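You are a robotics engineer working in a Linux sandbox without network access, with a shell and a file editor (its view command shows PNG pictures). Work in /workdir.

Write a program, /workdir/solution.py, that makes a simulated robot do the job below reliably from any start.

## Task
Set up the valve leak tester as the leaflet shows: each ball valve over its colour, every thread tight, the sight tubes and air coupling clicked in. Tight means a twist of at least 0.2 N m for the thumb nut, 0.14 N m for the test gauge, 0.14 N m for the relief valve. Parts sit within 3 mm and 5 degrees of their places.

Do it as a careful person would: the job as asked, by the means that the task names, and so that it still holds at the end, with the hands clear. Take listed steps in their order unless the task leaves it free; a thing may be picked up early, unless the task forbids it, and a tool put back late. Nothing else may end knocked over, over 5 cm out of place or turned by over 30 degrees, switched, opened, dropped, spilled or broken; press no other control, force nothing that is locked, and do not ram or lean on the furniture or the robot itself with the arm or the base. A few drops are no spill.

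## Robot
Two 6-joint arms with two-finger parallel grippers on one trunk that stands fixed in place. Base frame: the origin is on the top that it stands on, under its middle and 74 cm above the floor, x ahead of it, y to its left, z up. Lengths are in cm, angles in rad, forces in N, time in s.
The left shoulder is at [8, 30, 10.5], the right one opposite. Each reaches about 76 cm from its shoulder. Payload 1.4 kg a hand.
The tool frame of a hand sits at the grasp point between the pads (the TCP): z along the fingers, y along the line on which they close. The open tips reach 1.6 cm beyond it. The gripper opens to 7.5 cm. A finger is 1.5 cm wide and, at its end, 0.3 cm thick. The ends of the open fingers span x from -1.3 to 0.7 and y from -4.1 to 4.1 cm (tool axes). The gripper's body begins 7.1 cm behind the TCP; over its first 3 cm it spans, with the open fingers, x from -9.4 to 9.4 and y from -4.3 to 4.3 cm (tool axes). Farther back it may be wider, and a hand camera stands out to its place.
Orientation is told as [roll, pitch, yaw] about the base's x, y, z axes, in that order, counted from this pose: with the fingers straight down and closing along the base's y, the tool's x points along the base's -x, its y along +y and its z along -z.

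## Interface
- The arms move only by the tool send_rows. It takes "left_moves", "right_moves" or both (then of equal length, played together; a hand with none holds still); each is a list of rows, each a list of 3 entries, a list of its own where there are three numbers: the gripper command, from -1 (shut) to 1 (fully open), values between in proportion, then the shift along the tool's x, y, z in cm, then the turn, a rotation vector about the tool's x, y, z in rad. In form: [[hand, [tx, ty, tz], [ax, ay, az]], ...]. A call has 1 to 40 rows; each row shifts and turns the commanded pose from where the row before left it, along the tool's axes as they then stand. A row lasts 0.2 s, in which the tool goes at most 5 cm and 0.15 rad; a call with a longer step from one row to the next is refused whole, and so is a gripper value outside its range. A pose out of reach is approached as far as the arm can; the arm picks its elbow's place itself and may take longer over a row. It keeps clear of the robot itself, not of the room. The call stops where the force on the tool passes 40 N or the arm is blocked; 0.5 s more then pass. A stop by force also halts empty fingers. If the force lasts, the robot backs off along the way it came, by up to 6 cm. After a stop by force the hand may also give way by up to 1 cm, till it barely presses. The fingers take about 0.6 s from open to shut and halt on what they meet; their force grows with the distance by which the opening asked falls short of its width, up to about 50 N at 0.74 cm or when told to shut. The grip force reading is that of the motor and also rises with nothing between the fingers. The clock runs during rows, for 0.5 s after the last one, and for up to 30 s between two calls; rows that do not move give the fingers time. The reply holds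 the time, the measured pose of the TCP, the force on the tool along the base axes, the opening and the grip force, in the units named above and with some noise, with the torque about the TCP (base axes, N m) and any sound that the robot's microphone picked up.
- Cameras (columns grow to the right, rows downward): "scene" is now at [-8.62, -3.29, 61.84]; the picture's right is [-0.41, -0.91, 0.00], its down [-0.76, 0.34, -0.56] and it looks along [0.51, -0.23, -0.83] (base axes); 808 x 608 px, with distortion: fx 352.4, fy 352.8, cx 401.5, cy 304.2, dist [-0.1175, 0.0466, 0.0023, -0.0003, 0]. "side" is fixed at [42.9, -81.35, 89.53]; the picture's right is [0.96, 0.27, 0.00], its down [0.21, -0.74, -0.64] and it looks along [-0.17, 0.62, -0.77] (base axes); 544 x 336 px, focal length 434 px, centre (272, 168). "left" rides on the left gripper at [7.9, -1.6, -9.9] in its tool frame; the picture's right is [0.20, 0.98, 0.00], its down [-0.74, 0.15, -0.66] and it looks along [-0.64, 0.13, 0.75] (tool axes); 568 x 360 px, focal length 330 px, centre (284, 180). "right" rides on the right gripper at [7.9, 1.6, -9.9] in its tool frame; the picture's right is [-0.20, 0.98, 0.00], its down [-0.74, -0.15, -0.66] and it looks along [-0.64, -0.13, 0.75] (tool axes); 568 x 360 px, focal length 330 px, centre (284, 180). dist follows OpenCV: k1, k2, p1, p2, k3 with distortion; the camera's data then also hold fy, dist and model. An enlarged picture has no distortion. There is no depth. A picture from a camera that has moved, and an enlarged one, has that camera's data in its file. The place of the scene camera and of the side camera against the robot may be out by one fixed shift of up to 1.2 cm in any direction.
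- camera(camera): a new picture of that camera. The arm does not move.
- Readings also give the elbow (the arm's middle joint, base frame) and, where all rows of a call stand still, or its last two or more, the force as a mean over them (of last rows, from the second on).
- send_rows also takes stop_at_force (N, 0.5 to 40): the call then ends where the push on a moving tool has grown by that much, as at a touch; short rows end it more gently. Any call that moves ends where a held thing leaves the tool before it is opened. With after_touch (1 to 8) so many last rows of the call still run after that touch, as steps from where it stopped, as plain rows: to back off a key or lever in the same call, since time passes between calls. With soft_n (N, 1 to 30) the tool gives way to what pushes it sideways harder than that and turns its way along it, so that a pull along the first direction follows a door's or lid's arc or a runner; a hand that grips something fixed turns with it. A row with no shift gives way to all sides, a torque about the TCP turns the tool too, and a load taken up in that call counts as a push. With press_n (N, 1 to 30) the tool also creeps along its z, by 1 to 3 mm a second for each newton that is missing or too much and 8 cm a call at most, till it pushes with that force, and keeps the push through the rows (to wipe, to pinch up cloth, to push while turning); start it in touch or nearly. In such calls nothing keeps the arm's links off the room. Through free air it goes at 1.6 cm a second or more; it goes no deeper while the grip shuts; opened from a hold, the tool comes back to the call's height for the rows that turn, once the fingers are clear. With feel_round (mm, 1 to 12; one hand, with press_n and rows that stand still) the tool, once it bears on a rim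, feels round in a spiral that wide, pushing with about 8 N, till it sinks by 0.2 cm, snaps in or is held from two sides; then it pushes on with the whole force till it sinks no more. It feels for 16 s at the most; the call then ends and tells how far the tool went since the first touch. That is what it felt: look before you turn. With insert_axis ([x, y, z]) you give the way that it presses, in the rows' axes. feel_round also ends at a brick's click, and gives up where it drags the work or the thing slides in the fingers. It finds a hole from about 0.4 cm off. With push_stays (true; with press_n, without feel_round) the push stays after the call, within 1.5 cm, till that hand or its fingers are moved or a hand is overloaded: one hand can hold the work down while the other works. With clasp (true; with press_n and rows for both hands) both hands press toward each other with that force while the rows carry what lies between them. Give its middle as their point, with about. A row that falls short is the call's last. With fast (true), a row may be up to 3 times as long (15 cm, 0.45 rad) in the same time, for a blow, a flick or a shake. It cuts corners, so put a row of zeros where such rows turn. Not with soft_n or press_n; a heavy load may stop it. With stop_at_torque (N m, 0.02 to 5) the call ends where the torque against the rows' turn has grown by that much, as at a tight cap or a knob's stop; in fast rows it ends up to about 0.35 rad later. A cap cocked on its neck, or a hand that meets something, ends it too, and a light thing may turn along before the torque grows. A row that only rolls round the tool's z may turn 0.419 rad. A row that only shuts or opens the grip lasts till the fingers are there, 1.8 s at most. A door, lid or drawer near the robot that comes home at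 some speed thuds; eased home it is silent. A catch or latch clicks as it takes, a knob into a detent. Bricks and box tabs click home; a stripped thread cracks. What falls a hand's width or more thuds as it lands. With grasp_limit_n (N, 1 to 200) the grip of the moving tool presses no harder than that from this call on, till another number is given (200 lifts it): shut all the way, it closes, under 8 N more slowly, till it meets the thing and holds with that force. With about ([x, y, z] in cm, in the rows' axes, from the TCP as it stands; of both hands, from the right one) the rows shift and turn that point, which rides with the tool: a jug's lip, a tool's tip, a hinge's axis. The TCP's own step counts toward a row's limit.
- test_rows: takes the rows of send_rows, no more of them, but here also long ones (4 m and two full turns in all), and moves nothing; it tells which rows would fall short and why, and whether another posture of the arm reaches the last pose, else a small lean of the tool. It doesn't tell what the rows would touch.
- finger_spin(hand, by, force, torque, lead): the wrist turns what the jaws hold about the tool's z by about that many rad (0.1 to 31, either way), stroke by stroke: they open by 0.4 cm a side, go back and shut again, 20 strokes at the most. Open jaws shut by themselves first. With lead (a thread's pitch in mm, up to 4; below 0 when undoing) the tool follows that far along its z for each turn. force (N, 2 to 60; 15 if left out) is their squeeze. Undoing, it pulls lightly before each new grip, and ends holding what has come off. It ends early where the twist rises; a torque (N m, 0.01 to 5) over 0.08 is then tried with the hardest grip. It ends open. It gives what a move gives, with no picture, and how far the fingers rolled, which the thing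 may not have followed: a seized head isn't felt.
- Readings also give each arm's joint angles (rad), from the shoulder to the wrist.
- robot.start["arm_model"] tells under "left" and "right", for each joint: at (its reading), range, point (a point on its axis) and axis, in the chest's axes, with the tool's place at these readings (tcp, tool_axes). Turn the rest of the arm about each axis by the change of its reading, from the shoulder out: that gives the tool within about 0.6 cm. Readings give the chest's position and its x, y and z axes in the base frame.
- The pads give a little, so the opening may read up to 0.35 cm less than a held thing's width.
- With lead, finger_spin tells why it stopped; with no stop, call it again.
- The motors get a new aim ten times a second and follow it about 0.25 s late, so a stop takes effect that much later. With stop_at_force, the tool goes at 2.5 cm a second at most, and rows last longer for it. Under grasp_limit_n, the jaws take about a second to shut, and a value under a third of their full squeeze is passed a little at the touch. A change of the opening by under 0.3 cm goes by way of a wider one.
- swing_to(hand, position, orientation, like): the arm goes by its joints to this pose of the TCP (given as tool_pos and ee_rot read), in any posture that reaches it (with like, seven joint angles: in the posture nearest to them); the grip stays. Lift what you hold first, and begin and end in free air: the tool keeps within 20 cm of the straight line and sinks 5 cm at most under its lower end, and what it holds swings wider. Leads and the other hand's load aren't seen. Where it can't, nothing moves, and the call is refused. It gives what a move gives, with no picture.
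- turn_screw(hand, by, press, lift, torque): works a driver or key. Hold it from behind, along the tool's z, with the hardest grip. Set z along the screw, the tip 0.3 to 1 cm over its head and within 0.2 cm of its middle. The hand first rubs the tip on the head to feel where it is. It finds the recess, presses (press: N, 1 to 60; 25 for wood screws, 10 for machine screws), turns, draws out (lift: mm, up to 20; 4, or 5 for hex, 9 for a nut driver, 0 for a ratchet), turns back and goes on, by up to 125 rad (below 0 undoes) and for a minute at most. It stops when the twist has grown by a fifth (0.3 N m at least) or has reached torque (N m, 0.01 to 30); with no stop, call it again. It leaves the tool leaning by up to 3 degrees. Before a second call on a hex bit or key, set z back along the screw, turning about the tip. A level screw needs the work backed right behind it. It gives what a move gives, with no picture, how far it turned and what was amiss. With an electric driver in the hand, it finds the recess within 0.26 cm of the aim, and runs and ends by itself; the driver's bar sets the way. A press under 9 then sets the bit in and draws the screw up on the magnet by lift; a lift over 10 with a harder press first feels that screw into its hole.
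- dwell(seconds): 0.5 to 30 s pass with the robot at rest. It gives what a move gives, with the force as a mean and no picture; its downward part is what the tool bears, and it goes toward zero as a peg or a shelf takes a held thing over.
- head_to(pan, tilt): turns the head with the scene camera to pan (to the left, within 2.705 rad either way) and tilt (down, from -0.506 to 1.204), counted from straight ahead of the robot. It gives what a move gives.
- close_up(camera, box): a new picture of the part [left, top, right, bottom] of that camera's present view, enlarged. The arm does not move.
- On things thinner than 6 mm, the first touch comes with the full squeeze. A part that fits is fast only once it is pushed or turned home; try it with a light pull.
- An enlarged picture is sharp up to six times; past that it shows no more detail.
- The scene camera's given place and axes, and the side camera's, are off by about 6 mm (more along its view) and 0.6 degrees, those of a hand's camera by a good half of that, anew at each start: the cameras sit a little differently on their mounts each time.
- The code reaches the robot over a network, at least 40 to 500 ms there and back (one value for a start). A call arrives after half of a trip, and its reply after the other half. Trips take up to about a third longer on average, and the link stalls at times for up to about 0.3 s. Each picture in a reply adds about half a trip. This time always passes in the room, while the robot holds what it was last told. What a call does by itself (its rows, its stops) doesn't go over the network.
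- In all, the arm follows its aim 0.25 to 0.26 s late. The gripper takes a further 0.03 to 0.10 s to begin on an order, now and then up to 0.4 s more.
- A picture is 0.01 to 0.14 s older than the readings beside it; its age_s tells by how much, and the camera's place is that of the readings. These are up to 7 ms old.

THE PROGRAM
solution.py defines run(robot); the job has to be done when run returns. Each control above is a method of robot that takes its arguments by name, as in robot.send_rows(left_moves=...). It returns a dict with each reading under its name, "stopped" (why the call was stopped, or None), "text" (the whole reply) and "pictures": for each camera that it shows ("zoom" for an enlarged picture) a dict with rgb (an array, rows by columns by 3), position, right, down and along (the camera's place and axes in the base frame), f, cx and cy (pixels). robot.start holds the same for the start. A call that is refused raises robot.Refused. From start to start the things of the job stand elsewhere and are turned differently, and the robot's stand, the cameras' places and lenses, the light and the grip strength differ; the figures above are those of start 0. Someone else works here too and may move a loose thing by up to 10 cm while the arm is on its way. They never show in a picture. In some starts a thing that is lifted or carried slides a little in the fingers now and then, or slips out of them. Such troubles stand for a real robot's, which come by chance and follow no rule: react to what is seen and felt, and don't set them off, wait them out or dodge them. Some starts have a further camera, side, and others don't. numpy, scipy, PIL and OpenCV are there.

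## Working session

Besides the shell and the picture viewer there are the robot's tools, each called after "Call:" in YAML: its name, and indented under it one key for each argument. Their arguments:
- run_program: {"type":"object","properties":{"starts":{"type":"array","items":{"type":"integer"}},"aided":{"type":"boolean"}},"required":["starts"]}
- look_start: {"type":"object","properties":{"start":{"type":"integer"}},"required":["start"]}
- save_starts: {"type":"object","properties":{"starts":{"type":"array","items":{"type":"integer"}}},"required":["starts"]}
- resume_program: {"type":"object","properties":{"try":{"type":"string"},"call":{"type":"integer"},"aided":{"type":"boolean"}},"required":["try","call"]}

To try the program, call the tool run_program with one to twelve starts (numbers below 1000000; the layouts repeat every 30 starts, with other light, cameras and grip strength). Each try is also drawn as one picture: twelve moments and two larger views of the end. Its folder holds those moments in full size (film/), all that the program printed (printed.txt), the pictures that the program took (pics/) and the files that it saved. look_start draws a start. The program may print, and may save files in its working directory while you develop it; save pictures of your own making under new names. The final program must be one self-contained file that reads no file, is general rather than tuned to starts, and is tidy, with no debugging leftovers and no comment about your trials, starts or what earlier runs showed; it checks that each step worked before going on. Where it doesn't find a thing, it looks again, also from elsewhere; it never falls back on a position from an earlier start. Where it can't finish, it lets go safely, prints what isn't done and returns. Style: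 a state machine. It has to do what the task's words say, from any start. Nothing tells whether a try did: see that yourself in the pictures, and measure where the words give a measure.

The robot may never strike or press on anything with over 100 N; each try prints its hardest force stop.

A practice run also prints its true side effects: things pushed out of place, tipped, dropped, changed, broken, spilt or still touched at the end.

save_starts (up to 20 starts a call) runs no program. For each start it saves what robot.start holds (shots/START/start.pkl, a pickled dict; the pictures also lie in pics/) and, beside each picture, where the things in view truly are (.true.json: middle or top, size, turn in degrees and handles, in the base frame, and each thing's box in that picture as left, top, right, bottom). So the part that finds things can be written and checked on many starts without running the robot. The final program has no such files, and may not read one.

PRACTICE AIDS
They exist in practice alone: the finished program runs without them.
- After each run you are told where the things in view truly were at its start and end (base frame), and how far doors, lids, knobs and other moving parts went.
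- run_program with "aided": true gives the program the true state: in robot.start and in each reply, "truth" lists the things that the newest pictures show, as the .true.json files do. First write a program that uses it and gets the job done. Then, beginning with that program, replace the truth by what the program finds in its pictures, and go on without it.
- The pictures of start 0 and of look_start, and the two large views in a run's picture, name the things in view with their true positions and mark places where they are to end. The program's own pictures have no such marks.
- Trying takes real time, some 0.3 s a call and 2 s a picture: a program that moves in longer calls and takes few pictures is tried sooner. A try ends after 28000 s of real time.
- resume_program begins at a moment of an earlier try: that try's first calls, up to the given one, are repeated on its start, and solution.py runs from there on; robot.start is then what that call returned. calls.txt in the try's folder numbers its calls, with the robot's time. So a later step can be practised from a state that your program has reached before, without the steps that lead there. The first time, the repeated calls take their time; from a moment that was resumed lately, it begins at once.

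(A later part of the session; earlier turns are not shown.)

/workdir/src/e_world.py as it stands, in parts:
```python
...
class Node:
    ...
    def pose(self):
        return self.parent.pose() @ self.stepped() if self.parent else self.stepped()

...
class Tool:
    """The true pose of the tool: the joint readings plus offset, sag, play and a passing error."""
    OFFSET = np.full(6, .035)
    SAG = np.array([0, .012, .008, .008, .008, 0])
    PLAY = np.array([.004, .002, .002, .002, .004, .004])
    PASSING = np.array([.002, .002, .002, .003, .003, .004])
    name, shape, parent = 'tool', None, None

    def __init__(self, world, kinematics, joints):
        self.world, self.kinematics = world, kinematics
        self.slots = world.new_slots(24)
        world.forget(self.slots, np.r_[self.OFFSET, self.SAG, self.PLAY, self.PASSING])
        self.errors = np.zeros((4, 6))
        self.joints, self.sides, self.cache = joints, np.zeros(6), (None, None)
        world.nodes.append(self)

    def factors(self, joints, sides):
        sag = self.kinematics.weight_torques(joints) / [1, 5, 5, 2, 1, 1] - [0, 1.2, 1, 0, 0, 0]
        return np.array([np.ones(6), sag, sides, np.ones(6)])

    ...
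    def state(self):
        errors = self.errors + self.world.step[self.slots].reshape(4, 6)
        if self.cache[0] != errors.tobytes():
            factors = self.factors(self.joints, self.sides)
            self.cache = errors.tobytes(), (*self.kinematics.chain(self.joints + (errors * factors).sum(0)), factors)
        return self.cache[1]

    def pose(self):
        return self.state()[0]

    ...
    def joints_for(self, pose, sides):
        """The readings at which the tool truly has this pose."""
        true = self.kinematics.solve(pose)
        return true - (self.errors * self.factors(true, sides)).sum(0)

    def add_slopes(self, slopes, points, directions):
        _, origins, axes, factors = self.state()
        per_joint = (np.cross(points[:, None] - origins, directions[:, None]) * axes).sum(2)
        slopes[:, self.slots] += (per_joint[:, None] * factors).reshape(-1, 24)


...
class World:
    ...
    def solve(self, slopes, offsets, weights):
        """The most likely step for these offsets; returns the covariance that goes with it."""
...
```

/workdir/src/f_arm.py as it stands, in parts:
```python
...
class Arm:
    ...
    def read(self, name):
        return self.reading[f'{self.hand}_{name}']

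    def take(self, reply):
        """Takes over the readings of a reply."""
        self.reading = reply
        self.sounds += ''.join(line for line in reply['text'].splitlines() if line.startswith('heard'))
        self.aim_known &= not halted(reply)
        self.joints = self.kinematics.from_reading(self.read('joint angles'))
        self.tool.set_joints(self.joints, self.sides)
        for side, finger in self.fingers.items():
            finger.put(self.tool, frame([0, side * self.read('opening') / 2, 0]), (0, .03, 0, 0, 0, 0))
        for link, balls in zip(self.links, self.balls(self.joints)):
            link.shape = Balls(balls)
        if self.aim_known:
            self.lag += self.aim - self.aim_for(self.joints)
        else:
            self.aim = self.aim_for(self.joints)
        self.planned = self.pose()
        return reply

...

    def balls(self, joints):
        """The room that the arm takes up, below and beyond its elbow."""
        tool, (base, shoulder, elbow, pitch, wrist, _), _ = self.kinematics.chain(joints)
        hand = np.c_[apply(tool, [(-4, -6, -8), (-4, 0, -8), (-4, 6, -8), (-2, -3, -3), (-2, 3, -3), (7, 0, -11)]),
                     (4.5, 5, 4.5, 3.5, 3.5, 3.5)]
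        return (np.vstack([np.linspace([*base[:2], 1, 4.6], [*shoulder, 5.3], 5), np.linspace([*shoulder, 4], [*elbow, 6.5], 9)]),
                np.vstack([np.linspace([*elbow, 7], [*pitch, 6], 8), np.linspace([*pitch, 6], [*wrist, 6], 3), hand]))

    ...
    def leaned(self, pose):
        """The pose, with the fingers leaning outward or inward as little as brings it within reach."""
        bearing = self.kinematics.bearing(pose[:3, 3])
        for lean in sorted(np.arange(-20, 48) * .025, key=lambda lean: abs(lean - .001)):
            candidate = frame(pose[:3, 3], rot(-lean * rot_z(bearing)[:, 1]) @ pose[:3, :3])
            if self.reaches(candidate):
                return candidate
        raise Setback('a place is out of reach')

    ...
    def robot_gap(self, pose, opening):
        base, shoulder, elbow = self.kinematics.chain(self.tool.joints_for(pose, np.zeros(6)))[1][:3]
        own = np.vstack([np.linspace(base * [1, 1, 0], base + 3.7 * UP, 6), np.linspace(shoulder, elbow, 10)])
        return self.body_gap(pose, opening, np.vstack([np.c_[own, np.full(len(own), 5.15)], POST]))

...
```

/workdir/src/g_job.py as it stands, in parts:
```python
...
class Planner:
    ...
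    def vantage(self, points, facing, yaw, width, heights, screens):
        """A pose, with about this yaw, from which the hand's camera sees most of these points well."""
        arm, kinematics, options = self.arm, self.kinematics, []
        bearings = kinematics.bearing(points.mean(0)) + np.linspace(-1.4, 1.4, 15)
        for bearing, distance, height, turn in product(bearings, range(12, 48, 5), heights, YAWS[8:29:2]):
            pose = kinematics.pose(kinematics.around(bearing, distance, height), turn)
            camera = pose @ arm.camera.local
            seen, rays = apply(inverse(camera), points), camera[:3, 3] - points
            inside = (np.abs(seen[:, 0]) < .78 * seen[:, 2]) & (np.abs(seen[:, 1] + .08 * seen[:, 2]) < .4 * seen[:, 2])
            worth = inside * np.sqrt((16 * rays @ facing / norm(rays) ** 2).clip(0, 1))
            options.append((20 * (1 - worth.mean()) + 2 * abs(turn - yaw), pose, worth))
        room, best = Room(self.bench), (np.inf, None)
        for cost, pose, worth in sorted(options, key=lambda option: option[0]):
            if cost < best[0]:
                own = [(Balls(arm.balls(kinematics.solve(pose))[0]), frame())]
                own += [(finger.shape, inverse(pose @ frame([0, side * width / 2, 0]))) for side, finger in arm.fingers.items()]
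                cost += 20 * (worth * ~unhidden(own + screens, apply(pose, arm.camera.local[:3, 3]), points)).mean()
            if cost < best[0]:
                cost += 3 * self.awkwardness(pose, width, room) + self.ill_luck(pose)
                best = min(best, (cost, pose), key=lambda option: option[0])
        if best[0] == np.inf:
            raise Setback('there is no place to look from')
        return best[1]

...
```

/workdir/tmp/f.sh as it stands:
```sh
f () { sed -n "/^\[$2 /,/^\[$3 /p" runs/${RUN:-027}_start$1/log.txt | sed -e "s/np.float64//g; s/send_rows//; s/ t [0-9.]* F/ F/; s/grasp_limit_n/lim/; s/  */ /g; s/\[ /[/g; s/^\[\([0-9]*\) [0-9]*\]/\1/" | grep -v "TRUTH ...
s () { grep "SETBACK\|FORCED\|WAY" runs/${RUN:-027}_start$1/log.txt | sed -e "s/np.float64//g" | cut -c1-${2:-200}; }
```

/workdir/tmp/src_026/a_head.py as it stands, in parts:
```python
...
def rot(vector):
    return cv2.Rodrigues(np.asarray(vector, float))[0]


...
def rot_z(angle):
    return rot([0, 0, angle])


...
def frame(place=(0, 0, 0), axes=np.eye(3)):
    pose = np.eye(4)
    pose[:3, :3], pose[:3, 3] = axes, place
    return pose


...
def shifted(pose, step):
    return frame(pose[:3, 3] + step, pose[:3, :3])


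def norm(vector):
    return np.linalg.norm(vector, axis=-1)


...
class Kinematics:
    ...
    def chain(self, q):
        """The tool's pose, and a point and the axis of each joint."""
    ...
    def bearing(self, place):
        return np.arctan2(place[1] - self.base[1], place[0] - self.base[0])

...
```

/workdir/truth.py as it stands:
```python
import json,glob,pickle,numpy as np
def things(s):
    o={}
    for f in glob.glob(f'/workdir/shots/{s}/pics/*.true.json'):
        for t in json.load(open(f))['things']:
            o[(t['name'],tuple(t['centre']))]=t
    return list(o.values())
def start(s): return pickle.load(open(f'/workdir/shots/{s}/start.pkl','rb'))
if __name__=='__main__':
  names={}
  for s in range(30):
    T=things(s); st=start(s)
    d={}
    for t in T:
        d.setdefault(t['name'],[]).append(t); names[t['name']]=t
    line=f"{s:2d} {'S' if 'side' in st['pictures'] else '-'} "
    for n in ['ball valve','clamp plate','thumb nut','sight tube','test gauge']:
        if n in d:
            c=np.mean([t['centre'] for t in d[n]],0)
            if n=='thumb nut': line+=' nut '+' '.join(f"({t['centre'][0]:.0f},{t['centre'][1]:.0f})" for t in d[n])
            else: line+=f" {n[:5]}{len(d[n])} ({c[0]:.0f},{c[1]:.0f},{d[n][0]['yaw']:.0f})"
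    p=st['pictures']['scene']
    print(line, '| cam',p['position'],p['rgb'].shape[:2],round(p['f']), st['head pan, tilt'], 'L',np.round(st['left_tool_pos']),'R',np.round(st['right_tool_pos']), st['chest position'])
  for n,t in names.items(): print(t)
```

```bash
cd /workdir; . tmp/f.sh; for n in 39 33 36 45 52 56; do echo == $n; s $n 170 | head -30; done
```

```text
== 39
[123 188] FORCED DROP ball valve 6 22 25
[124 195] SETBACK Setback('the arm was stopped on its way') ['carry:1986', 'travel:1642', 'go:1126']
[143 230] WAY lean 71.537 at [23.8 21.8  3.6] grip 40.107 1.300 tool tilt -31.389 cost 7.806 rest False 10s
[149 254] SETBACK Setback('something is in the way') ['pick_up:1964', 'settle:1152']
[161 279] WAY lean 60.811 at [23.9 22.   4.2] grip 51.566 1.300 tool tilt -8.788 cost 5.923 rest (array([30.7,  9.2,  1.7]), (0.0)) 11s
[181 329] WAY lean 1.065 at [30.6  9.5  1.9] grip 0.000 1.300 tool tilt -1.062 cost 0 rest False 3s
[334 661] SETBACK Setback('the nut does not go in') ['insert:2009']
[365 699] SETBACK Setback('the nut does not go in') ['insert:2009']
[395 737] SETBACK Setback('the nut does not go in') ['insert:2009']
[413 767] WAY lean 3.874 at [ 5.8 51.8  0.7] grip -5.730 2.750 tool tilt -5.467 cost 0 rest False 5s
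[653 1294] SETBACK Setback('something is in the way') ['pick_up:1964', 'settle:1152']
[845 1652] FORCED DROP sight tube 6 10 22
[846 1657] SETBACK Setback('the arm was stopped on its way') ['carry:1986', 'travel:1642', 'go:1126']
[861 1682] WAY lean 0.683 at [20.2  5.6  5.2] grip 0.000 2.050 tool tilt 0.019 cost 0 rest False 4s
== 33
[699 1323] FORCED DROP air coupling 14 17
[700 1328] SETBACK Setback('the arm was stopped on its way') ['carry:1986', 'travel:1642', 'go:1126']
[716 1353] WAY lean 85.401 at [18.1 27.9  3.2] grip 57.296 1.700 tool tilt -28.105 cost 23.089 rest (array([-4.7, 47.5,  0.9]), (0.0)) 9s
[722 1372] SETBACK Setback('something is in the way') ['pick_up:1964', 'settle:1152']
[734 1394] WAY lean 90.491 at [20.6 27.   3.9] grip -108.862 1.700 tool tilt -18.359 cost 0.078 rest (array([-3.7, 12.5,  0.9]), (89.95437383553924)) 8s
[742 1420] SETBACK Setback('the arm was stopped on its way') ['lay_down:2187', 'travel:1642', 'go:1126']
[765 1465] WAY lean 89.929 at [-5.2 46.7  1.6] grip -68.755 1.700 tool tilt 21.174 cost 0 rest (array([-4.7, 59.5,  0.9]), (89.95437383553924)) 11s
[785 1511] WAY lean 88.085 at [-4.  58.8  1.9] grip -34.377 1.700 tool tilt 53.708 cost 0 rest False 9s
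[912 1731] FORCED DROP sight tube 6 14 18
[913 1738] SETBACK Setback('the arm was stopped on its way') ['carry:1986', 'travel:1642', 'go:1126']
[926 1764] WAY lean 92.772 at [20.2 26.   4. ] grip -91.673 2.550 tool tilt 1.252 cost 17.451 rest (array([43.3, 18.5,  1.3]), (92.81916281119337)) 15s
[952 1829] WAY lean 93.049 at [41.2 18.3  0.8] grip -40.107 2.550 tool tilt 52.948 cost 6.712 rest (array([24.3, 62.5,  1. ]), (0.0)) 15s
[972 1889] WAY lean 1.332 at [24.3 62.5  3.4] grip 0.000 2.050 tool tilt -0.048 cost 0 rest False 7s
== 36
[270 490] SETBACK Setback('the nut does not go in') ['insert:2009']
[306 535] SETBACK Setback('the nut does not go in') ['insert:2009']
[576 1143] FORCED DROP air coupling 22 22
[577 1150] SETBACK Setback('the arm was stopped on its way') ['carry:1986', 'travel:1642', 'go:1126']
[639 1243] FORCED DROP sight tube 3 19 21
[640 1250] SETBACK Setback('the arm was stopped on its way') ['carry:1986', 'travel:1642', 'go:1126']
[653 1275] WAY lean 118.013 at [ 23.4 -17.2   2.4] grip -91.673 2.550 tool tilt 26.341 cost 1.389 rest (array([ 26.3, -34.5,   1.3]), (92.81916281119337)) 22s
[674 1336] WAY lean 93.902 at [ 24.7 -35.8   1.3] grip -40.107 2.050 tool tilt 53.800 cost 0 rest False 19s
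[682 1371] SETBACK Setback('a place is out of reach') ['carry:1986', 'travel:1635', 'plan_line:1103', 'leaned:1028']
[699 1406] WAY lean 0.236 at [ 26.5 -35.5   3.2] grip 0.000 2.050 tool tilt -0.198 cost 0 rest False 6s
== 45
[799 1584] FORCED DROP air coupling 9 16
[800 1589] SETBACK Setback('the arm was stopped on its way') ['carry:1986', 'travel:1642', 'go:1126']
[825 1641] WAY lean 92.921 at [29.9 31.   1. ] grip 85.944 1.700 tool tilt -6.978 cost 0 rest (array([-0.6, 49.7,  0.9]), (89.95437383553924)) 10s
[861 1722] SETBACK Setback('it is not clear how the coupling lies') ['study:2175']
[885 1769] WAY lean 89.233 at [-0.6 50.4  1.2] grip 57.296 1.700 tool tilt -31.937 cost 0.574 rest (array([-3.6, 63.7,  0.9]), (0.0)) 6s
[908 1820] WAY lean 0.288 at [-3.5 63.4  2.2] grip 0.000 1.700 tool tilt 0.286 cost 0 rest False 2s
[934 1868] SETBACK Setback('the coupling has not clicked in') ['click:2020']
[992 1963] FORCED DROP sight tube 2 12 21
[993 1969] SETBACK Setback('the arm was stopped on its way') ['carry:1986', 'travel:1642', 'go:1126']
[1007 1995] WAY lean 70.720 at [31.5 28.   1.9] grip 51.566 2.550 tool tilt -19.132 cost 0 rest (array([-1.6, 65.7,  1. ]), (0.0)) 7s
[1032 2055] WAY lean 0.746 at [-1.6 65.5  3.6] grip 0.000 2.050 tool tilt 0.362 cost 0 rest False 8s
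== 52
[140 275] FORCED DROP clamp plate 10 20
[141 281] SETBACK Setback('the arm was stopped on its way') ['carry:1986', 'travel:1642', 'go:1126']
[154 312] WAY lean 1.078 at [39.5 37.   1. ] grip 8.594 4.400 tool tilt -9.033 cost 8.328 rest False 1s
[604 1446] FORCED DROP sight tube 2 3 22
[605 1451] SETBACK Setback('the arm was stopped on its way') ['carry:1986', 'travel:1642', 'go:1126']
[617 1476] WAY lean 1.108 at [22.  12.1  3.9] grip 0.000 2.050 tool tilt -0.698 cost 0 rest False 6s
[711 1668] SETBACK Setback('the tube does not go in') ['insert:2009']
== 56
[694 1440] FORCED DROP air coupling 15 18
[695 1446] SETBACK Setback('the arm was stopped on its way') ['carry:1986', 'travel:1642', 'go:1126']
[708 1468] WAY lean 89.961 at [24.1 32.3  3.8] grip -91.673 1.700 tool tilt -1.712 cost 1.372 rest (array([-0.9, 49.9,  0.9]), (89.95437383553924)) 8s
[729 1518] WAY lean 93.576 at [-0.1 49.9  1.4] grip 57.296 1.700 tool tilt -36.284 cost 0 rest (array([ 1.1, 63.9,  0.9]), (0.0)) 7s
[750 1568] WAY lean 0.963 at [ 1.  64.   2.4] grip 0.000 1.700 tool tilt 0.784 cost 0 rest False 4s
[820 1697] FORCED DROP sight tube 3 28 37
[821 1707] SETBACK Setback('the arm was stopped on its way') ['carry:1986', 'travel:1642', 'go:1126']
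[833 1731] WAY lean 0.772 at [21.2 37.3  7.6] grip 0.000 2.050 tool tilt -0.691 cost 0 rest False 6s
```

```bash
cd /workdir; . tmp/f.sh; f 39 303 335 170 | grep "OFF\|manifold\|SETB"; echo; f 36 236 271 170 | grep "OFF\|SETB"; echo; f 52 680 712 170 | grep "OFF\|SETB"; echo; f 39 646 654 200; echo; f 45 922 936 170 | grep -v miss
```

```text
307 fit 146 manifold 9 0.000 rate [0. 1. 0.] moved [0. 0. 0.] 0.0s
309 fit 147 manifold 9 0.860 rate [0.86 1. 292. ] moved [0.06 -0.15 -0.06] 0.1s
311 OFF 2.150 [-0.181 -0.019 2.021] lean 0.006 held [0.023 0.024 2.513]
312 fit 148 manifold 9 0.860 rate [0.86 1. 258. ] moved [-0.05 -0.03 -0.02] 0.1s
314 OFF 1.255 [-0.073 0.01 1.361] lean 0.008 held [0.017 0.029 2.515]
315 OFF 0.711 [-0.034 0.081 1.327] lean 0.004 held [0.017 0.029 2.515]
316 OFF 2.150 [0.037 -0.035 2.244] lean 0.004 held [0.017 0.029 2.515]
317 fit 149 manifold 9 0.860 rate [0.86 0.97 258. ] moved [0.03 0.03 0.06] 0.2s
318 OFF 1.548 [-0.073 -0.117 1.488] lean 0.006 held [0.01 0.032 2.521]
319 OFF 0.838 [-0.063 -0.085 1.31 ] lean 0.003 held [0.01 0.032 2.521]
320 OFF 0.660 [-0.058 -0.076 1.31 ] lean 0.004 held [0.01 0.032 2.521]
321 OFF 2.150 [0.035 0.057 2.301] lean 0.008 held [0.01 0.032 2.521]
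322 fit 150 manifold 9 0.870 rate [0.87 1. 263. ] moved [-0.01 -0.04 -0. ] 0.1s
325 OFF 1.312 [-0.063 -0.119 1.348] lean 0.002 held [0.003 0.035 2.525]
326 OFF 0.698 [-0.029 0.017 1.283] lean 0.003 held [0.003 0.035 2.525]
327 OFF 2.150 [-0.08 -0. 1.952] lean 0.016 held [0.003 0.035 2.525]
328 fit 151 manifold 9 0.870 rate [0.87 1. 259. ] moved [-0.04 -0.1 -0.06] 0.1s
329 OFF 1.283 [-0.111 -0.043 1.394] lean 0.010 held [-0.004 0.037 2.527]
330 OFF 0.744 [-0.163 -0.154 1.307] lean 0.008 held [-0.004 0.037 2.527]
331 OFF 2.150 [-0.083 -0.003 2.154] lean 0.009 held [-0.004 0.037 2.527]
332 fit 152 manifold 9 0.870 rate [0.87 1. 255. ] moved [-0.01 0.02 -0. ] 0.1s
333 OFF 1.471 [-0.042 0.084 1.408] lean 0.006 held [-0.009 0.04 2.532]
334 OFF 0.758 [-0.076 -0.011 1.353] lean 0.005 held [-0.009 0.04 2.532]
334 SETBACK Setback('the nut does not go in') ['insert:2009']

248 OFF 2.150 [0.146 0.079 2.142] lean 0.000 held [-0.035 -0.02 2.233]
250 OFF 1.454 [-0.125 0.044 1.345] lean 0.010 held [-0.055 -0.023 2.25 ]
251 OFF 0.695 [-0.154 -0.012 1.297] lean 0.011 held [-0.055 -0.023 2.25 ]
252 OFF 2.150 [-0.077 0.047 2.239] lean 0.007 held [-0.055 -0.023 2.25 ]
255 OFF 1.308 [-0.194 0.114 1.282] lean 0.013 held [-0.068 -0.024 2.253]
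256 OFF 0.632 [-0.129 -0.02 1.273] lean 0.005 held [-0.068 -0.024 2.253]
257 OFF 2.150 [0.007 -0.078 1.992] lean 0.009 held [-0.068 -0.024 2.253]
259 OFF 1.363 [-0.152 -0.094 1.274] lean 0.013 held [-0.073 -0.027 2.256]
260 OFF 0.624 [-0.131 -0.204 1.247] lean 0.004 held [-0.073 -0.027 2.256]
261 OFF 2.150 [-0.04 0.061 2.064] lean 0.006 held [-0.073 -0.027 2.256]
263 OFF 1.405 [-0.185 -0.02 1.299] lean 0.014 held [-0.083 -0.027 2.258]
264 OFF 0.649 [-0.173 -0.142 1.243] lean 0.014 held [-0.083 -0.027 2.258]
265 OFF 2.150 [-0.06 0.001 2.329] lean 0.001 held [-0.083 -0.027 2.258]
269 OFF 1.424 [-0.201 -0.099 1.246] lean 0.017 held [-0.091 -0.027 2.261]
270 OFF 0.596 [-0.137 0.054 1.299] lean 0.004 held [-0.091 -0.027 2.261]
270 SETBACK Setback('the nut does not go in') ['insert:2009']

687 OFF 1.700 [-0.009 -0.004 1.729] lean 0.011 held [0.08 -0.036 4.998]
690 OFF 0.897 [0.08 -0.118 1.277] lean 0.004 held [0.106 -0.039 4.972]
691 OFF 0.627 [0.107 -0.039 1.279] lean 0.001 held [0.106 -0.039 4.972]
692 OFF 1.700 [-0.056 -0.116 1.599] lean 0.009 held [0.106 -0.039 4.972]
695 OFF 0.898 [0.169 -0.108 1.323] lean 0.003 held [0.12 -0.041 4.959]
696 OFF 0.673 [0.125 0.019 1.322] lean 0.004 held [0.12 -0.041 4.959]
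697 OFF 1.700 [-0.122 -0.147 1.788] lean 0.012 held [0.12 -0.041 4.959]
700 OFF 1.005 [0.175 -0.091 1.365] lean 0.002 held [0.128 -0.043 4.95 ]
701 OFF 0.715 [0.15 -0.026 1.288] lean 0.001 held [0.128 -0.043 4.95 ]
702 OFF 1.700 [-0.036 -0.093 1.53 ] lean 0.010 held [0.128 -0.043 4.95 ]
705 OFF 0.910 [0.043 -0.11 1.303] lean 0.006 held [0.128 -0.042 4.948]
706 OFF 0.653 [0.108 -0.026 1.296] lean 0.005 held [0.128 -0.042 4.948]
707 OFF 1.700 [-0.13 -0.028 1.784] lean 0.012 held [0.128 -0.042 4.948]
710 OFF 0.940 [0.095 -0.103 1.333] lean 0.004 held [0.138 -0.042 4.943]
711 OFF 0.683 [0.096 -0.102 1.335] lean 0.004 held [0.138 -0.042 4.943]
711 SETBACK Setback('the tube does not go in') ['insert:2009']

646 fit 215 manifold 11 0.820 rate [0.82 0.92 250. ] moved [-0.02 0.08 -0.03] 0.1s
646 SEATED 0.019 [-7.76 6.435 0.109] 0.003
646 STATE place relief valve
647 17 F [5.4, -1.7, 2.8] M [-0.06, 0.02, 0.05] o 3.970 0.100
647 miss [-0.25 -0.33 0.47] deg [-0.5 -0.2 -0. ] lag [1 -10 7 -8 -2 2] at [42.1 10.8 7.9]
648 fit 216 fitting tray 3 0.860 rate [0.86 1. 184. ] moved [-0.07 -0.21 0.03] 0.1s
648 STATE pick_up relief valve
649 swing_to F [0.3, 0.6, -1.1] M [0.02, -0.03, 0.0] o 3.970 0.100
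650 7 F [1.3, -0.3, 7.5] M [-0.16, -0.49, 0.09] o 3.970 0.100
650 miss [0.22 -0.12 2.4 ] deg [-1. -2.7 0. ] lag [-3 31 20 -17 0 -8] at [42.5 10.9 7.3]
651 fit 217 fitting tray 3 0.850 rate [0.85 1. 184. ] moved [-0.06 -0.01 -0.14] 0.1s
652 swing_to F [-1.1, -0.1, 4.8] M [-0.07, -0.28, 0.05] o 3.970 0.100
653 9 F [-6.4, 2.7, 8.2] M [-0.13, -0.74, 0.03] o 3.970 0.000
653 miss [0.39 -0.04 2.38] deg [-0.9 -2.7 0.1] lag [4 68 30 -21 -17 -6] at [42.6 10.9 7.2]
653 SETBACK Setback('something is in the way') ['pick_up:1964', 'settle:1152']
653 STATE recover relief valve
654 dwell {'seconds': 1} F [-4.4, 2.5, 9.4] M [-0.18, -0.83, 0.04] o 3.940 0.100

922 fit 270 coupling 1 0.740 rate [0.74 1. 55. ] moved [0. 0. 0.] 0.0s
922 fit 270 coupling 1 0.750 rate [0.74 1. 55. ] moved [0. 0. 0.] 0.1s
922 fit 270 coupling 1 0.740 rate [0.74 1. 55. ] moved [-0. -0.01 0.01] 0.0s
922 fit 270 manifold 12 0.740 rate [0.74 0.96 489. ] moved [0.06 -0.02 -0.01] 0.2s
922 STATE align air coupling
923 swing_to F [0.0, -0.2, 1.7] M [-0.03, 0.05, -0.03] o 1.660 26.400
924 4 F [-0.1, -1.2, 1.3] M [0.03, 0.02, 0.03] o 1.660 26.400
924 OFF 1.500 [-0.742 0.05 1.009] lean 0.035 held [-0.129 0.007 2.473]
925 fit 271 coupling 1 0.730 rate [0.73 1. 55. ] moved [0. 0. 0.] 0.0s
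925 fit 271 coupling 1 0.730 rate [0.73 1. 55. ] moved [0. 0. 0.] 0.1s
925 fit 271 coupling 1 0.730 rate [0.73 1. 55. ] moved [-0.01 -0. 0.01] 0.0s
925 fit 271 manifold 12 0.730 rate [0.73 0.97 445. ] moved [-0.01 0. 0.01] 0.2s
926 swing_to F [-0.7, -0.8, 0.9] M [0.05, 0.03, 0.06] o 1.660 26.100
927 5 F [-0.3, -0.3, -2.3] M [-0.02, 0.0, -0.01] o 1.660 25.900
928 3 F [1.4, 1.6, 0.7] M [0.07, 0.06, 0.0] o 1.660 25.800
928 STATE insert air coupling
929 4 F [3.6, 1.2, 9.2] M [0.07, 0.0, 0.0] o 1.660 26.400
929 OFF 0.675 [-0.338 0.058 0.899] lean 0.021 held [-0.124 0.009 2.468]
929 STATE click air coupling
930 4 F [2.4, 0.6, 13.4] M [0.12, -0.01, -0.01] o 1.660 26.200
930 OFF 0.649 [-0.329 0.098 0.874] lean 0.019 held [-0.124 0.009 2.468]
931 4 F [2.7, -0.1, 18.0] M [0.1, 0.04, -0.02] o 1.660 26.400
931 OFF 0.624 [-0.342 0.108 0.85 ] lean 0.017 held [-0.124 0.009 2.468]
932 4 F [1.4, -1.1, 22.5] M [0.08, 0.0, 0.08] o 1.660 26.100
932 OFF 0.600 [-0.311 0.184 0.846] lean 0.012 held [-0.124 0.009 2.468]
933 4 F [0.7, 1.7, 24.5] M [0.07, -0.01, -0.07] o 1.660 26.000
933 OFF 0.596 [-0.474 0.169 0.64 ] lean 0.025 held [-0.124 0.009 2.468]
934 5 F [0.8, 0.0, 29.1] M [0.07, 0.0, -0.02] o 1.680 26.500
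934 OFF 0.390 [-0.51 0.268 0.419] lean 0.025 held [-0.124 0.009 2.468]
934 SETBACK Setback('the coupling has not clicked in') ['click:2020']
934 STATE recover air coupling
935 dwell {'seconds': 1} F [2.0, -0.2, 29.9] M [0.11, 0.05, 0.02] o 1.680 27.200
936 swing_to F [-0.5, 0.2, 8.7] M [0.0, -0.06, -0.07] o 1.680 26.200
```

```bash
cd /workdir; . tmp/f.sh; f 39 413 445 170 | grep "OFF\|SETB\|SEATED"; echo; f 36 271 330 170 | grep "OFF\|SETB\|SEATED"; grep "TRUTH" runs/027_start39/log.txt | sed 's/np.float64//g' | grep -o "^\[[0-9]* \|('thumb nut[^)]*)" | tr '\n' ' ' | sed 's/\[\([0-9]*\)  /\n\1 /g' | cut -c1-260;  grep "TRUTH" runs/027_start36/log.txt | sed 's/np.float64//g' | grep -o "^\[[0-9]* \|('thumb nut[^)]*)" | tr '\n' ' ' | sed 's/\[\([0-9]*\)  /\n\1 /g' | cut -c1-260; grep "fit.*manifold" runs/027_start36/log.txt | sed -n '/^\[24[0-9] /p' | cut -c1-60; cat ins.py
```

```text
423 OFF 2.150 [-0.065 -0.057 2.114] lean 0.001 held [-0.17 0.036 2.21 ]
425 OFF 1.497 [-0.01 0.054 1.473] lean 0.003 held [-0.175 0.038 2.211]
426 OFF 0.823 [0.051 -0.036 0.738] lean 0.001 held [-0.175 0.038 2.211]
429 SEATED 0.691 [13.804 0.063 2.191] 0.002
431 SEATED 0.729 [13.813 0.042 2.229] 0.000
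433 SEATED 0.751 [13.817 0.035 2.251] 0.002
438 SEATED 0.662 [13.816 0.034 2.162] 0.003
443 SEATED 0.581 [13.817 0.032 2.081] 0.006

277 OFF 2.150 [-0.053 -0.113 2.097] lean 0.007 held [-0.1 -0.029 2.269]
281 OFF 1.443 [-0.121 0.053 1.275] lean 0.009 held [-0.106 -0.03 2.275]
282 OFF 0.625 [-0.043 -0.081 1.253] lean 0.004 held [-0.106 -0.03 2.275]
283 OFF 2.150 [0.019 0.153 2.138] lean 0.006 held [-0.106 -0.03 2.275]
287 OFF 1.291 [-0.081 -0.007 1.312] lean 0.012 held [-0.111 -0.03 2.279]
288 OFF 0.662 [-0.058 0.088 1.246] lean 0.003 held [-0.111 -0.03 2.279]
289 OFF 2.150 [0.001 0.003 1.986] lean 0.006 held [-0.111 -0.03 2.279]
292 OFF 1.329 [-0.134 0.013 1.242] lean 0.009 held [-0.112 -0.032 2.279]
293 OFF 0.592 [-0.02 -0.036 1.219] lean 0.005 held [-0.112 -0.032 2.279]
294 OFF 2.150 [-0.119 0.08 2.159] lean 0.005 held [-0.112 -0.032 2.279]
299 OFF 1.445 [-0.177 0.007 1.277] lean 0.011 held [-0.115 -0.032 2.283]
300 OFF 0.627 [-0.105 0.018 1.209] lean 0.008 held [-0.115 -0.032 2.283]
301 OFF 2.150 [0.129 -0.007 2.337] lean 0.002 held [-0.115 -0.032 2.283]
304 OFF 1.521 [-0.099 0.112 1.467] lean 0.011 held [-0.119 -0.033 2.286]
305 OFF 0.817 [0.004 0.027 1.266] lean 0.007 held [-0.119 -0.033 2.286]
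306 OFF 0.616 [0. 0.032 1.184] lean 0.004 held [-0.119 -0.033 2.286]
306 SETBACK Setback('the nut does not go in') ['insert:2009']
313 OFF 2.150 [-0.069 -0.138 2.032] lean 0.012 held [-0.12 -0.033 2.286]
315 OFF 1.392 [-0.077 0.031 1.27 ] lean 0.008 held [-0.12 -0.034 2.283]
316 OFF 0.620 [0.022 -0.205 0.717] lean 0.005 held [-0.12 -0.034 2.283]
319 SEATED 0.610 [13.867 0.005 2.11 ] 0.001
321 SEATED 0.694 [13.818 0.01 2.194] 0.001
323 SEATED 0.695 [13.816 0.008 2.195] 0.002
328 SEATED 0.607 [13.816 0.007 2.107] 0.004

124 ('thumb nut', [45.8, 53.5, 0.8], 151.0, 0) ('thumb nut', [38.2, 58.9, 0.8], 164.0, 0) 
149 ('thumb nut', [45.8, 53.5, 0.8], 151.0, 0) ('thumb nut', [38.2, 58.9, 0.8], 164.0, 0) 
334 ('thumb nut', [25.4, 20.4, 6.6], 49.0, 2) ('thumb nut', [25.7, 47.8, 5.1], -69.0, 0) 
365 ('thumb nut', [25.3, 20.2, 6.6], 79.0, 2) ('thumb nut', [25.7, 47.8, 5.1], -69.0, 0) 
395 ('thumb nut', [25.4, 20.5, 6.6], 19.0, 2) ('thumb nut', [25.7, 47.8, 5.1], -69.0, 0) 
653 ('thumb nut', [25.7, 20.2, 5.0], -6.0, 0) ('thumb nut', [25.7, 47.8, 5.0], 116.0, 0) 
846 ('thumb nut', [25.7, 20.2, 5.0], -6.0, 0) ('thumb nut', [25.7, 47.8, 5.0], 116.0, 0) 

270 ('thumb nut', [38.9, -24.1, 6.6], 114.0, 2) ('thumb nut', [19.7, -4.6, 5.1], 61.0, 0) 
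306 ('thumb nut', [39.0, -24.0, 6.6], 74.0, 2) ('thumb nut', [19.7, -4.6, 5.1], 61.0, 0) 
577 ('thumb nut', [39.2, -24.1, 5.0], -29.0, 0) ('thumb nut', [19.7, -4.6, 5.1], -27.0, 0) 
640 ('thumb nut', [39.2, -24.1, 5.0], -29.0, 0) ('thumb nut', [19.7, -4.6, 5.1], -27.0, 0) 
682 ('thumb nut', [39.2, -24.1, 5.0], -29.0, 0) ('thumb nut', [19.7, -4.6, 5.1], -27.0, 0) 
[244 456] fit 87 manifold 9 0.000 rate [0. 1. 0.] moved [0. 
[247 462] fit 88 manifold 9 0.860 rate [  0.86   1.   294.  
[249 464] fit 89 manifold 9 0.860 rate [  0.86   1.   280.  
import re,sys,numpy as np,glob
R={}
for f in sorted(glob.glob(f'/workdir/runs/{sys.argv[1]}_start*/log.txt')):
    cur=None
    for l in open(f):
        if 'STATE' in l:
            st=l.split()[3]; lab=' '.join(l.split()[4:]).rstrip(' 123456')
            if cur is not None: cur.append('>'+st[:3])
            cur=None
            if st=='insert': cur=[f.split('start')[1].split('/')[0]+'@'+l.split()[0][1:]]; R.setdefault(lab,[]).append(cur)
        m=re.search(r'OFF \S+ \[(.*?)\]',l)
        if cur is not None and m:
            v=np.array(m[1].split(),float); cur.append(f'{v[2]:.2f}({np.hypot(*v[:2])*100:.0f})')
for k,v in R.items():
    print(k,len(v))
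    n=np.median([len(c) for c in v])
    for c in v:
        if len(c)>n or k in sys.argv[2:]: print('   ',*c)
```

```bash
cd /workdir; grep -l "feel_round" *.py runs/*/solution.py 2>/dev/null | head; grep -h "feel_round" runs/*/log.txt runs/*/calls.txt 2>/dev/null | head -12 | cut -c1-330; python3 - <<'E'
import re,glob,collections
C=collections.defaultdict(list)
for f in sorted(glob.glob('/workdir/runs/02[5-7]_start*/log.txt')):
    cur=collections.Counter()
    for l in open(f):
        if 'STATE insert' in l: cur[' '.join(l.split()[4:])]+=1
    for k,v in cur.items(): C[k.rstrip(' 3456') if 'nut' in k else k.rstrip(' 123456')].append(v)
for k,v in C.items(): print(k,len(v),sorted(collections.Counter(v).items()))
E
```

```text
ball valve 143 [(1, 133), (2, 7), (4, 1), (6, 1), (25, 1)]
clamp plate 21 [(1, 21)]
thumb nut 1 21 [(1, 20), (2, 1)]
thumb nut 2 21 [(1, 16), (2, 1), (5, 1), (6, 1), (11, 1), (16, 1)]
gauge 19 [(1, 17), (3, 2)]
relief valve 19 [(1, 18), (5, 1)]
air coupling 17 [(1, 15), (2, 2)]
sight tube 104 [(1, 83), (2, 6), (3, 4), (4, 2), (5, 2), (6, 2), (11, 1), (30, 1), (35, 1), (45, 2)]
```

```bash
cd /workdir; python3 - <<'E'
import re,glob,collections
for f in sorted(glob.glob('/workdir/runs/02[5-7]_start*/log.txt')):
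    cur=collections.Counter()
    for l in open(f):
        if 'STATE insert' in l: cur[' '.join(l.split()[4:])]+=1
    o={k:v for k,v in cur.items() if v>2}
    if o: print(f[14:26],o)
E
python3 ins.py 026 | grep -A60 "^sight" | cut -c1-120 | head -50
```

```text
026_start11/ {'sight tube 4': 3}
026_start18/ {'sight tube 1': 4}
026_start19/ {'sight tube 2': 3, 'sight tube 3': 45, 'sight tube 4': 30, 'sight tube 5': 35, 'sight tube 6': 45}
026_start21/ {'ball valve 3': 4, 'sight tube 1': 5, 'sight tube 3': 6}
026_start22/ {'thumb nut 2': 6, 'sight tube 4': 4}
026_start28/ {'gauge': 3, 'sight tube 2': 5}
026_start6/l {'sight tube 5': 3}
027_start33/ {'thumb nut 2': 5}
027_start36/ {'thumb nut 2': 11}
027_start39/ {'thumb nut 2': 16}
027_start40/ {'ball valve 3': 6, 'ball valve 6': 25}
027_start43/ {'sight tube 1': 11}
027_start44/ {'sight tube 1': 3}
027_start45/ {'gauge': 3, 'relief valve': 5}
027_start52/ {'sight tube 5': 6}
sight tube 244
    11@574 1.22(13) 0.56(11) 0.31(16) >cli
    16@627 0.99(5) 0.63(5) 0.31(3) >cli
    18@688 1.20(2) 0.71(3) 0.18(5) >cli
    18@715 1.05(3) 0.55(6) 0.20(11) >cli
    19@1039 1.08(1) 0.48(7) 0.35(3) >cli
    19@1058 1.10(4) 0.53(9) 0.46(7) >ali
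    19@1063 1.00(1) 0.49(4) 0.44(8) >ali
    19@1086 0.92(4) 0.62(7) 0.53(5) >ali
    19@1092 0.82(6) 0.57(14) 0.57(7) >ali
    19@1098 0.82(9) 0.59(3) 0.54(11) >ali
    19@1104 0.83(3) 0.61(2) 0.60(5) >ali
    19@1110 0.86(4) 0.57(7) 0.56(5) >rec
    19@1122 1.05(5) 0.61(8) 0.56(5) >ali
    19@1128 1.02(6) 0.62(5) 0.57(3) >ali
    19@1133 1.01(3) 0.63(6) 0.55(5) >ali
    19@1139 0.93(10) 0.61(8) 0.58(8) >ali
    19@1144 1.12(1) 0.65(7) 0.56(6) >rec
    19@1156 1.06(2) 0.68(12) 0.56(12) >ali
    19@1163 1.02(5) 0.62(7) 0.55(10) >ali
    19@1169 1.00(7) 0.60(11) 0.60(9) >ali
    19@1174 1.20(6) 0.69(8) 0.53(1) 0.48(2) >ali
    19@1181 1.03(4) 0.63(5) 0.59(6) >rec
    19@1215 0.90(5) 0.65(2) 0.62(14) >ali
    19@1222 0.93(5) 0.63(4) 0.62(7) >ali
    19@1228 0.93(10) 0.64(5) 0.59(7) >ali
    19@1234 0.91(7) 0.65(5) 0.58(8) >ali
    19@1241 0.93(12) 0.62(16) 0.58(14) >rec
    19@1253 0.96(4) 0.62(2) 0.60(15) >ali
    19@1259 0.92(2) 0.64(9) 0.59(2) >ali
    19@1265 0.91(4) 0.62(6) 0.60(6) >ali
    19@1271 0.92(6) 0.63(5) 0.60(9) >ali
    19@1277 0.84(1) 0.60(4) 0.58(6) >rec
    19@1309 1.09(7) 0.67(3) 0.60(7) >ali
    19@1314 0.98(8) 0.63(4) 0.59(4) >ali
    19@1319 0.98(9) 0.65(7) 0.57(10) >ali
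    19@1324 0.97(6) 0.64(9) 0.58(15) >ali
    19@1330 0.82(4) 0.57(17) 0.58(12) >rec
    19@1343 1.05(10) 0.64(9) 0.60(4) >ali
    19@1348 1.10(3) 0.67(6) 0.56(28) >ali
    19@1354 1.01(4) 0.64(14) 0.58(7) >ali
    19@1360 0.94(8) 0.59(5) 0.58(13) >ali
    19@1366 1.00(5) 0.60(5) 0.58(4) >rec
    19@1398 1.15(3) 0.69(3) 0.61(10) >ali
    19@1403 1.13(4) 0.66(1) 0.58(8) >ali
    19@1408 1.10(6) 0.71(3) 0.59(3) 0.59(2) >ali
    19@1415 0.93(7) 0.60(6) 0.61(8) >ali
    19@1422 0.96(9) 0.64(1) 0.59(15) >rec
    19@1433 1.21(3) 0.71(8) 0.62(11) >ali
    19@1438 1.02(1) 0.65(3) 0.59(20) >ali
```

```bash
cd /workdir; cp -r src tmp/src_027; python3 - <<'E'
import re
def sub(f,a,b):
    s=open(f).read(); assert s.count(a)==1,(f,a,s.count(a)); open(f,'w').write(s.replace(a,b))
e='src/e_world.py'
sub(e,'''    """The true pose of the tool: the joint readings plus offset, sag, play and a passing error."""''',
'''    """The true pose of the tool: the joint readings plus offset, sag, play and a passing error.

    The readings are zeroed in the starting posture: there the lasting errors do not shift the tool sideways.
    """''')
sub(e,'''        self.joints, self.sides, self.cache = joints, np.zeros(6), (None, None)
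        world.nodes.append(self)
''','''        self.joints, self.sides, self.cache = joints, np.zeros(6), (None, None)
        tool, origins, axes = kinematics.chain(joints)
        lasting = self.factors(joints, self.sides) * [[1], [1], [0], [0]]
        self.zeroing = (lasting[..., None] * np.cross(axes, tool[:3, 3] - origins) * [-1, -1, 0]).reshape(24, 3)
        world.nodes.append(self)
''')
sub(e,'''            self.cache = errors.tobytes(), (*self.kinematics.chain(self.joints + (errors * factors).sum(0)), factors)
''','''            tool, origins, axes = self.kinematics.chain(self.joints + (errors * factors).sum(0))
            shift = errors.ravel() @ self.zeroing
            self.cache = errors.tobytes(), (shifted(tool, shift), origins + shift, axes, factors)
''')
sub(e,'''        true = self.kinematics.solve(pose)
        return true - (self.errors * self.factors(true, sides)).sum(0)
''','''        joints = self.kinematics.solve(shifted(pose, -self.errors.ravel() @ self.zeroing))
        return joints - (self.errors * self.factors(joints, sides)).sum(0)
''')
sub(e,'''.reshape(-1, 24)
''','''.reshape(-1, 24) + directions @ self.zeroing.T
''')
f='src/f_arm.py'
sub(f,'''        for link, balls in zip(self.links, self.balls(self.joints)):''','''        for link, balls in zip(self.links, self.balls(self.pose())):''')
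sub(f,'''    def balls(self, joints):
        """The room that the arm takes up, below and beyond its elbow."""
        tool, (base, shoulder, elbow, pitch, wrist, _), _ = self.kinematics.chain(joints)''','''    def balls(self, pose):
        """The room that the arm takes up, below and beyond its elbow."""
        tool, (base, shoulder, elbow, pitch, wrist, _), _ = self.kinematics.chain(self.kinematics.solve(pose))''')
sub(f,'''self.kinematics.chain(self.tool.joints_for(pose, np.zeros(6)))[1][:3]''','''self.kinematics.chain(self.kinematics.solve(pose))[1][:3]''')
sub(f,'''        bearing = self.kinematics.bearing(pose[:3, 3])
        for lean in sorted(np.arange(-20, 48) * .025, key=lambda lean: abs(lean - .001)):
            candidate = frame(pose[:3, 3], rot(-lean * rot_z(bearing)[:, 1]) @ pose[:3, :3])''','''        hinge = rot_z(self.kinematics.solve(pose)[0])[:, 1]
        for lean in sorted(np.arange(-20, 48) * .025, key=lambda lean: abs(lean - .001)):
            candidate = frame(pose[:3, 3], rot(-lean * hinge) @ pose[:3, :3])''')
sub('src/g_job.py','arm.balls(kinematics.solve(pose))[0]','arm.balls(pose)[0]')
E
grep -n "kinematics.forward\|kinematics.solve" src/*.py
```

```text
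src/e_world.py:111:        joints = self.kinematics.solve(shifted(pose, -self.errors.ravel() @ self.zeroing))
src/f_arm.py:36:        self.given_mount = inverse(self.kinematics.forward(self.joints)) @ View.given_pose(robot.start['pictures'][hand])
src/f_arm.py:79:        tool, (base, shoulder, elbow, pitch, wrist, _), _ = self.kinematics.chain(self.kinematics.solve(pose))
src/f_arm.py:90:        hinge = rot_z(self.kinematics.solve(pose)[0])[:, 1]
src/f_arm.py:112:        base, shoulder, elbow = self.kinematics.chain(self.kinematics.solve(pose))[1][:3]
src/f_arm.py:141:            tool = self.kinematics.forward((start + end) / 2)[:3, 3]
src/f_arm.py:159:        start, end = self.kinematics.forward(self.aim), self.kinematics.forward(self.aim_for(joints))
src/f_arm.py:199:        pose = self.kinematics.forward(self.aim)
src/g_job.py:128:            self.arm.tool.set_joints(self.arm.kinematics.solve(given @ inverse(self.arm.given_mount)), self.arm.sides)
src/g_job.py:483:        first, last = kinematics.solve(start), kinematics.solve(end)
src/g_job.py:499:                pose = kinematics.forward(first + share * (last - first))
```

```bash
cd /workdir; python3 - <<'E'
import json,numpy as np,glob
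np.set_printoptions(suppress=True,linewidth=200,precision=3)
for r in ('027_start39','026_start9','027_start49','026_start19','027_start56','026_start26'):
    L=np.array([json.loads(l) for l in open(f'runs/{r}/lag.txt')])
    m=L[:,1,3]>1.40
    print(r,m.sum(),'max',L[:,2,3].max().round(3),[(round(w,2),round(1000*(w-g))) for w,g in zip(L[m,1,3],L[m,2,3])][:30])
    m=np.abs(L[:,1,5])>1.93; print('   roll',[(round(w,2),round(1000*(w-g))) for w,g in zip(L[m,1,5],L[m,2,5])][:16])
E
```

```text
027_start39 3 max 1.468 [(np.float64(1.42), -5), (np.float64(1.46), 1), (np.float64(1.48), 12)]
   roll []
026_start9 2 max 1.431 [(np.float64(1.42), -5), (np.float64(1.44), 10)]
   roll []
027_start49 3 max 1.417 [(np.float64(1.42), 1), (np.float64(1.41), -6), (np.float64(1.41), -2)]
   roll []
026_start19 42 max 1.491 [(np.float64(1.42), -5), (np.float64(1.48), -2), (np.float64(1.42), 5), (np.float64(1.47), -1), (np.float64(1.41), 10), (np.float64(1.41), 2), (np.float64(1.45), 4), (np.float64(1.45), 5), (np.float64(1.41), 1), (np.float64(1.47), -3), (np.float64(1.42), 3), (np.float64(1.42), -5), (np.float64(1.42), -5), (np.float64(1.47), -11), (np.float64(1.41), 1), (np.float64(1.4), 0), (np.float64(1.43), 2), (np.float64(1.4), 3), (np.float64(1.4), -2), (np.float64(1.4), 2), (np.float64(1.43), 1), (np.float64(1.48), -10), (np.float64(1.41), -1), (np.float64(1.41), 4), (np.float64(1.41), 7), (np.float64(1.41), 0), (np.float64(1.41), 1), (np.float64(1.4), -3), (np.float64(1.42), 9), (np.float64(1.41), 1)]
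   roll []
027_start56 4 max 1.468 [(np.float64(1.42), -1), (np.float64(1.42), 9), (np.float64(1.42), -6), (np.float64(1.42), 8)]
   roll []
026_start26 4 max 1.419 [(np.float64(1.42), -3), (np.float64(1.42), 11), (np.float64(1.42), -1), (np.float64(1.42), 13)]
   roll []
```

```bash
cd /workdir; grep "STATE look_for" runs/02[4-7]_start*/log.txt | sed 's/runs\///; s/\/log.txt:/ /' | awk '{print $1,$6,$7,$8}' | uniq -c; python3 - <<'E'
import truth,numpy as np
for n in range(30):
    T=truth.things(n); b=np.array([6,-30 if n in(0,6,7,11) else 30])
    print(n,[round(float(np.linalg.norm(np.array(t['centre'][:2])-b))) for t in T if t['name']=='clamp plate'][:1],[round(float(np.linalg.norm(np.array(t['centre'][:2])-b))) for t in T if t['name']=='thumb nut'],end=' | ')
E
```

```text
      1 024_start5 thumb nut 1
      1 024_start5 thumb nut 2
      1 026_start15 thumb nut 1
      1 026_start19 air coupling 
      2 026_start19 sight tube 4
      2 026_start19 sight tube 5
      5 026_start6 sight tube 3
      1 027_start43 thumb nut 2
      1 027_start52 thumb nut 2
0 [46] [34, 47] | 1 [36] [37] | 2 [36] [43] | 3 [27] [43, 36] | 4 [39] [44, 34] | 5 [36] [45, 41] | 6 [45] [45, 36] | 7 [47] [49, 38] | 8 [32] [47, 45] | 9 [37] [46, 43] | 10 [28] [39, 36] | 11 [48] [33, 47] | 12 [38] [36, 45] | 13 [36] [37] | 14 [39] [41, 38] | 15 [27] [40, 32] | 16 [38] [36, 40] | 17 [35] [39, 41] | 18 [39] [49, 38] | 19 [29] [38, 39] | 20 [39] [45, 41] | 21 [34] [44, 45] | 22 [37] [47, 38] | 23 [35] [44, 47] | 24 [34] [47, 41] | 25 [37] [42, 48] | 26 [36] [47, 44] | 27 [34] [40, 33] | 28 [34] [40, 43] | 29 [31] [45, 38] | 
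```

```bash
cd /workdir; for r in 024_start5 026_start15 027_start43 027_start52; do echo == $r; grep -A14 "STATE look_for" runs/$r/log.txt | sed 's/np.float64//g' | grep "TRUTH\|STATE look\|search" | sed "s/.*\(('thumb nut[^)]*), ('thumb nut[^)]*)\).*/\1/" | cut -c1-200; done; python3 - <<'E'
import truth
for n in (5,15,13,22): print(n,[t['centre'] for t in truth.things(n) if t['name']=='thumb nut'])
E
```

```text
== 024_start5
[170 254] STATE look_for thumb nut 1
('thumb nut', [31.2, 66.8, 0.8], 163.0, 0), ('thumb nut', [32.5, 61.7, 0.8], 179.0, 0)
[171 254] search 72 nut [(0.98, [31.3, 66.6]), (0.56, [32.8, 61.8])] 0.0s
[172 254] search 73 nut [(0.91, [32.8, 61.5]), (0.81, [26.8, 11.1]), (0.5, [31.6, 59.4]), (0.43, [29.2, 11.4])] 0.0s
[174 258] search 74 nut [(0.89, [31.3, 66.9]), (0.41, [30.1, 64.8])] 0.0s
[175 258] search 75 nut [(0.81, [26.8, 11.1]), (0.43, [29.2, 11.4])] 0.0s
[177 264] search 76 nut [(0.87, [26.2, 9.9]), (0.43, [28.3, 8.7])] 0.0s
[178 264] search 77 nut [(0.81, [26.8, 11.1]), (0.43, [29.2, 11.4])] 0.0s
[269 503] STATE look_for thumb nut 2
('thumb nut', [20.7, 52.8, 5.1], -48.0, 0), ('thumb nut', [32.5, 61.7, 0.8], 179.0, 0)
[270 503] search 106 nut [(0.99, [31.9, 61.8])] 0.0s
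('thumb nut', [20.7, 52.8, 5.1], -48.0, 0), ('thumb nut', [32.5, 61.7, 0.8], 179.0, 0)
== 026_start15
[164 292] STATE look_for thumb nut 1
[164 292] TRUTH [('ball valve', [15.7, 28.6, 2.8], 53.0, 0), ('ball valve', [15.7, 25.0, 2.8], -170.0, 0), ('ball valve', [15.7, 35.8, 2.8], 172.0, 0), ('ball valve', [15.7, 32.2, 2.8], 35.0, 0), ('ba
[165 292] search 68 nut [(0.9, [30.1, 61.8]), (0.44, [29.8, 59.4])] 0.0s
[166 292] search 69 nut [(0.77, [31.6, 17.4]), (0.45, [22.6, 63.3]), (0.41, [15.4, -18.3]), (0.4, [29.5, 16.2])] 0.0s
[168 297] search 70 nut [(1.0, [30.1, 61.5]), (0.69, [24.4, 62.4]), (0.41, [28.9, 59.4])] 0.0s
== 027_start43
[281 551] STATE look_for thumb nut 2
('thumb nut', [38.3, 54.7, 0.8], -147.0, 0), ('thumb nut', [25.7, 47.8, 5.1], 106.0, 0)
[282 551] search 118 nut [(1.0, [38.1, 55.1]), (0.43, [40.5, 54.8])] 0.0s
== 027_start52
[249 592] STATE look_for thumb nut 2
('thumb nut', [37.6, 59.7, 0.8], 148.0, 0), ('thumb nut', [25.7, 47.8, 5.1], -3.0, 0)
[250 592] search 101 nut [(0.79, [38.2, 60.1]), (0.66, [15.1, 45.7]), (0.58, [17.5, 46.0]), (0.47, [39.4, 58.0])] 0.0s
5 [[31.2, 66.8, 0.8], [32.5, 61.7, 0.8]]
15 [[30.6, 61.4, 0.8], [25.2, 55.3, 0.8]]
13 [[33.8, 54.0, 0.8]]
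22 [[43.7, 57.7, 0.8], [30.7, 58.6, 0.8]]
```

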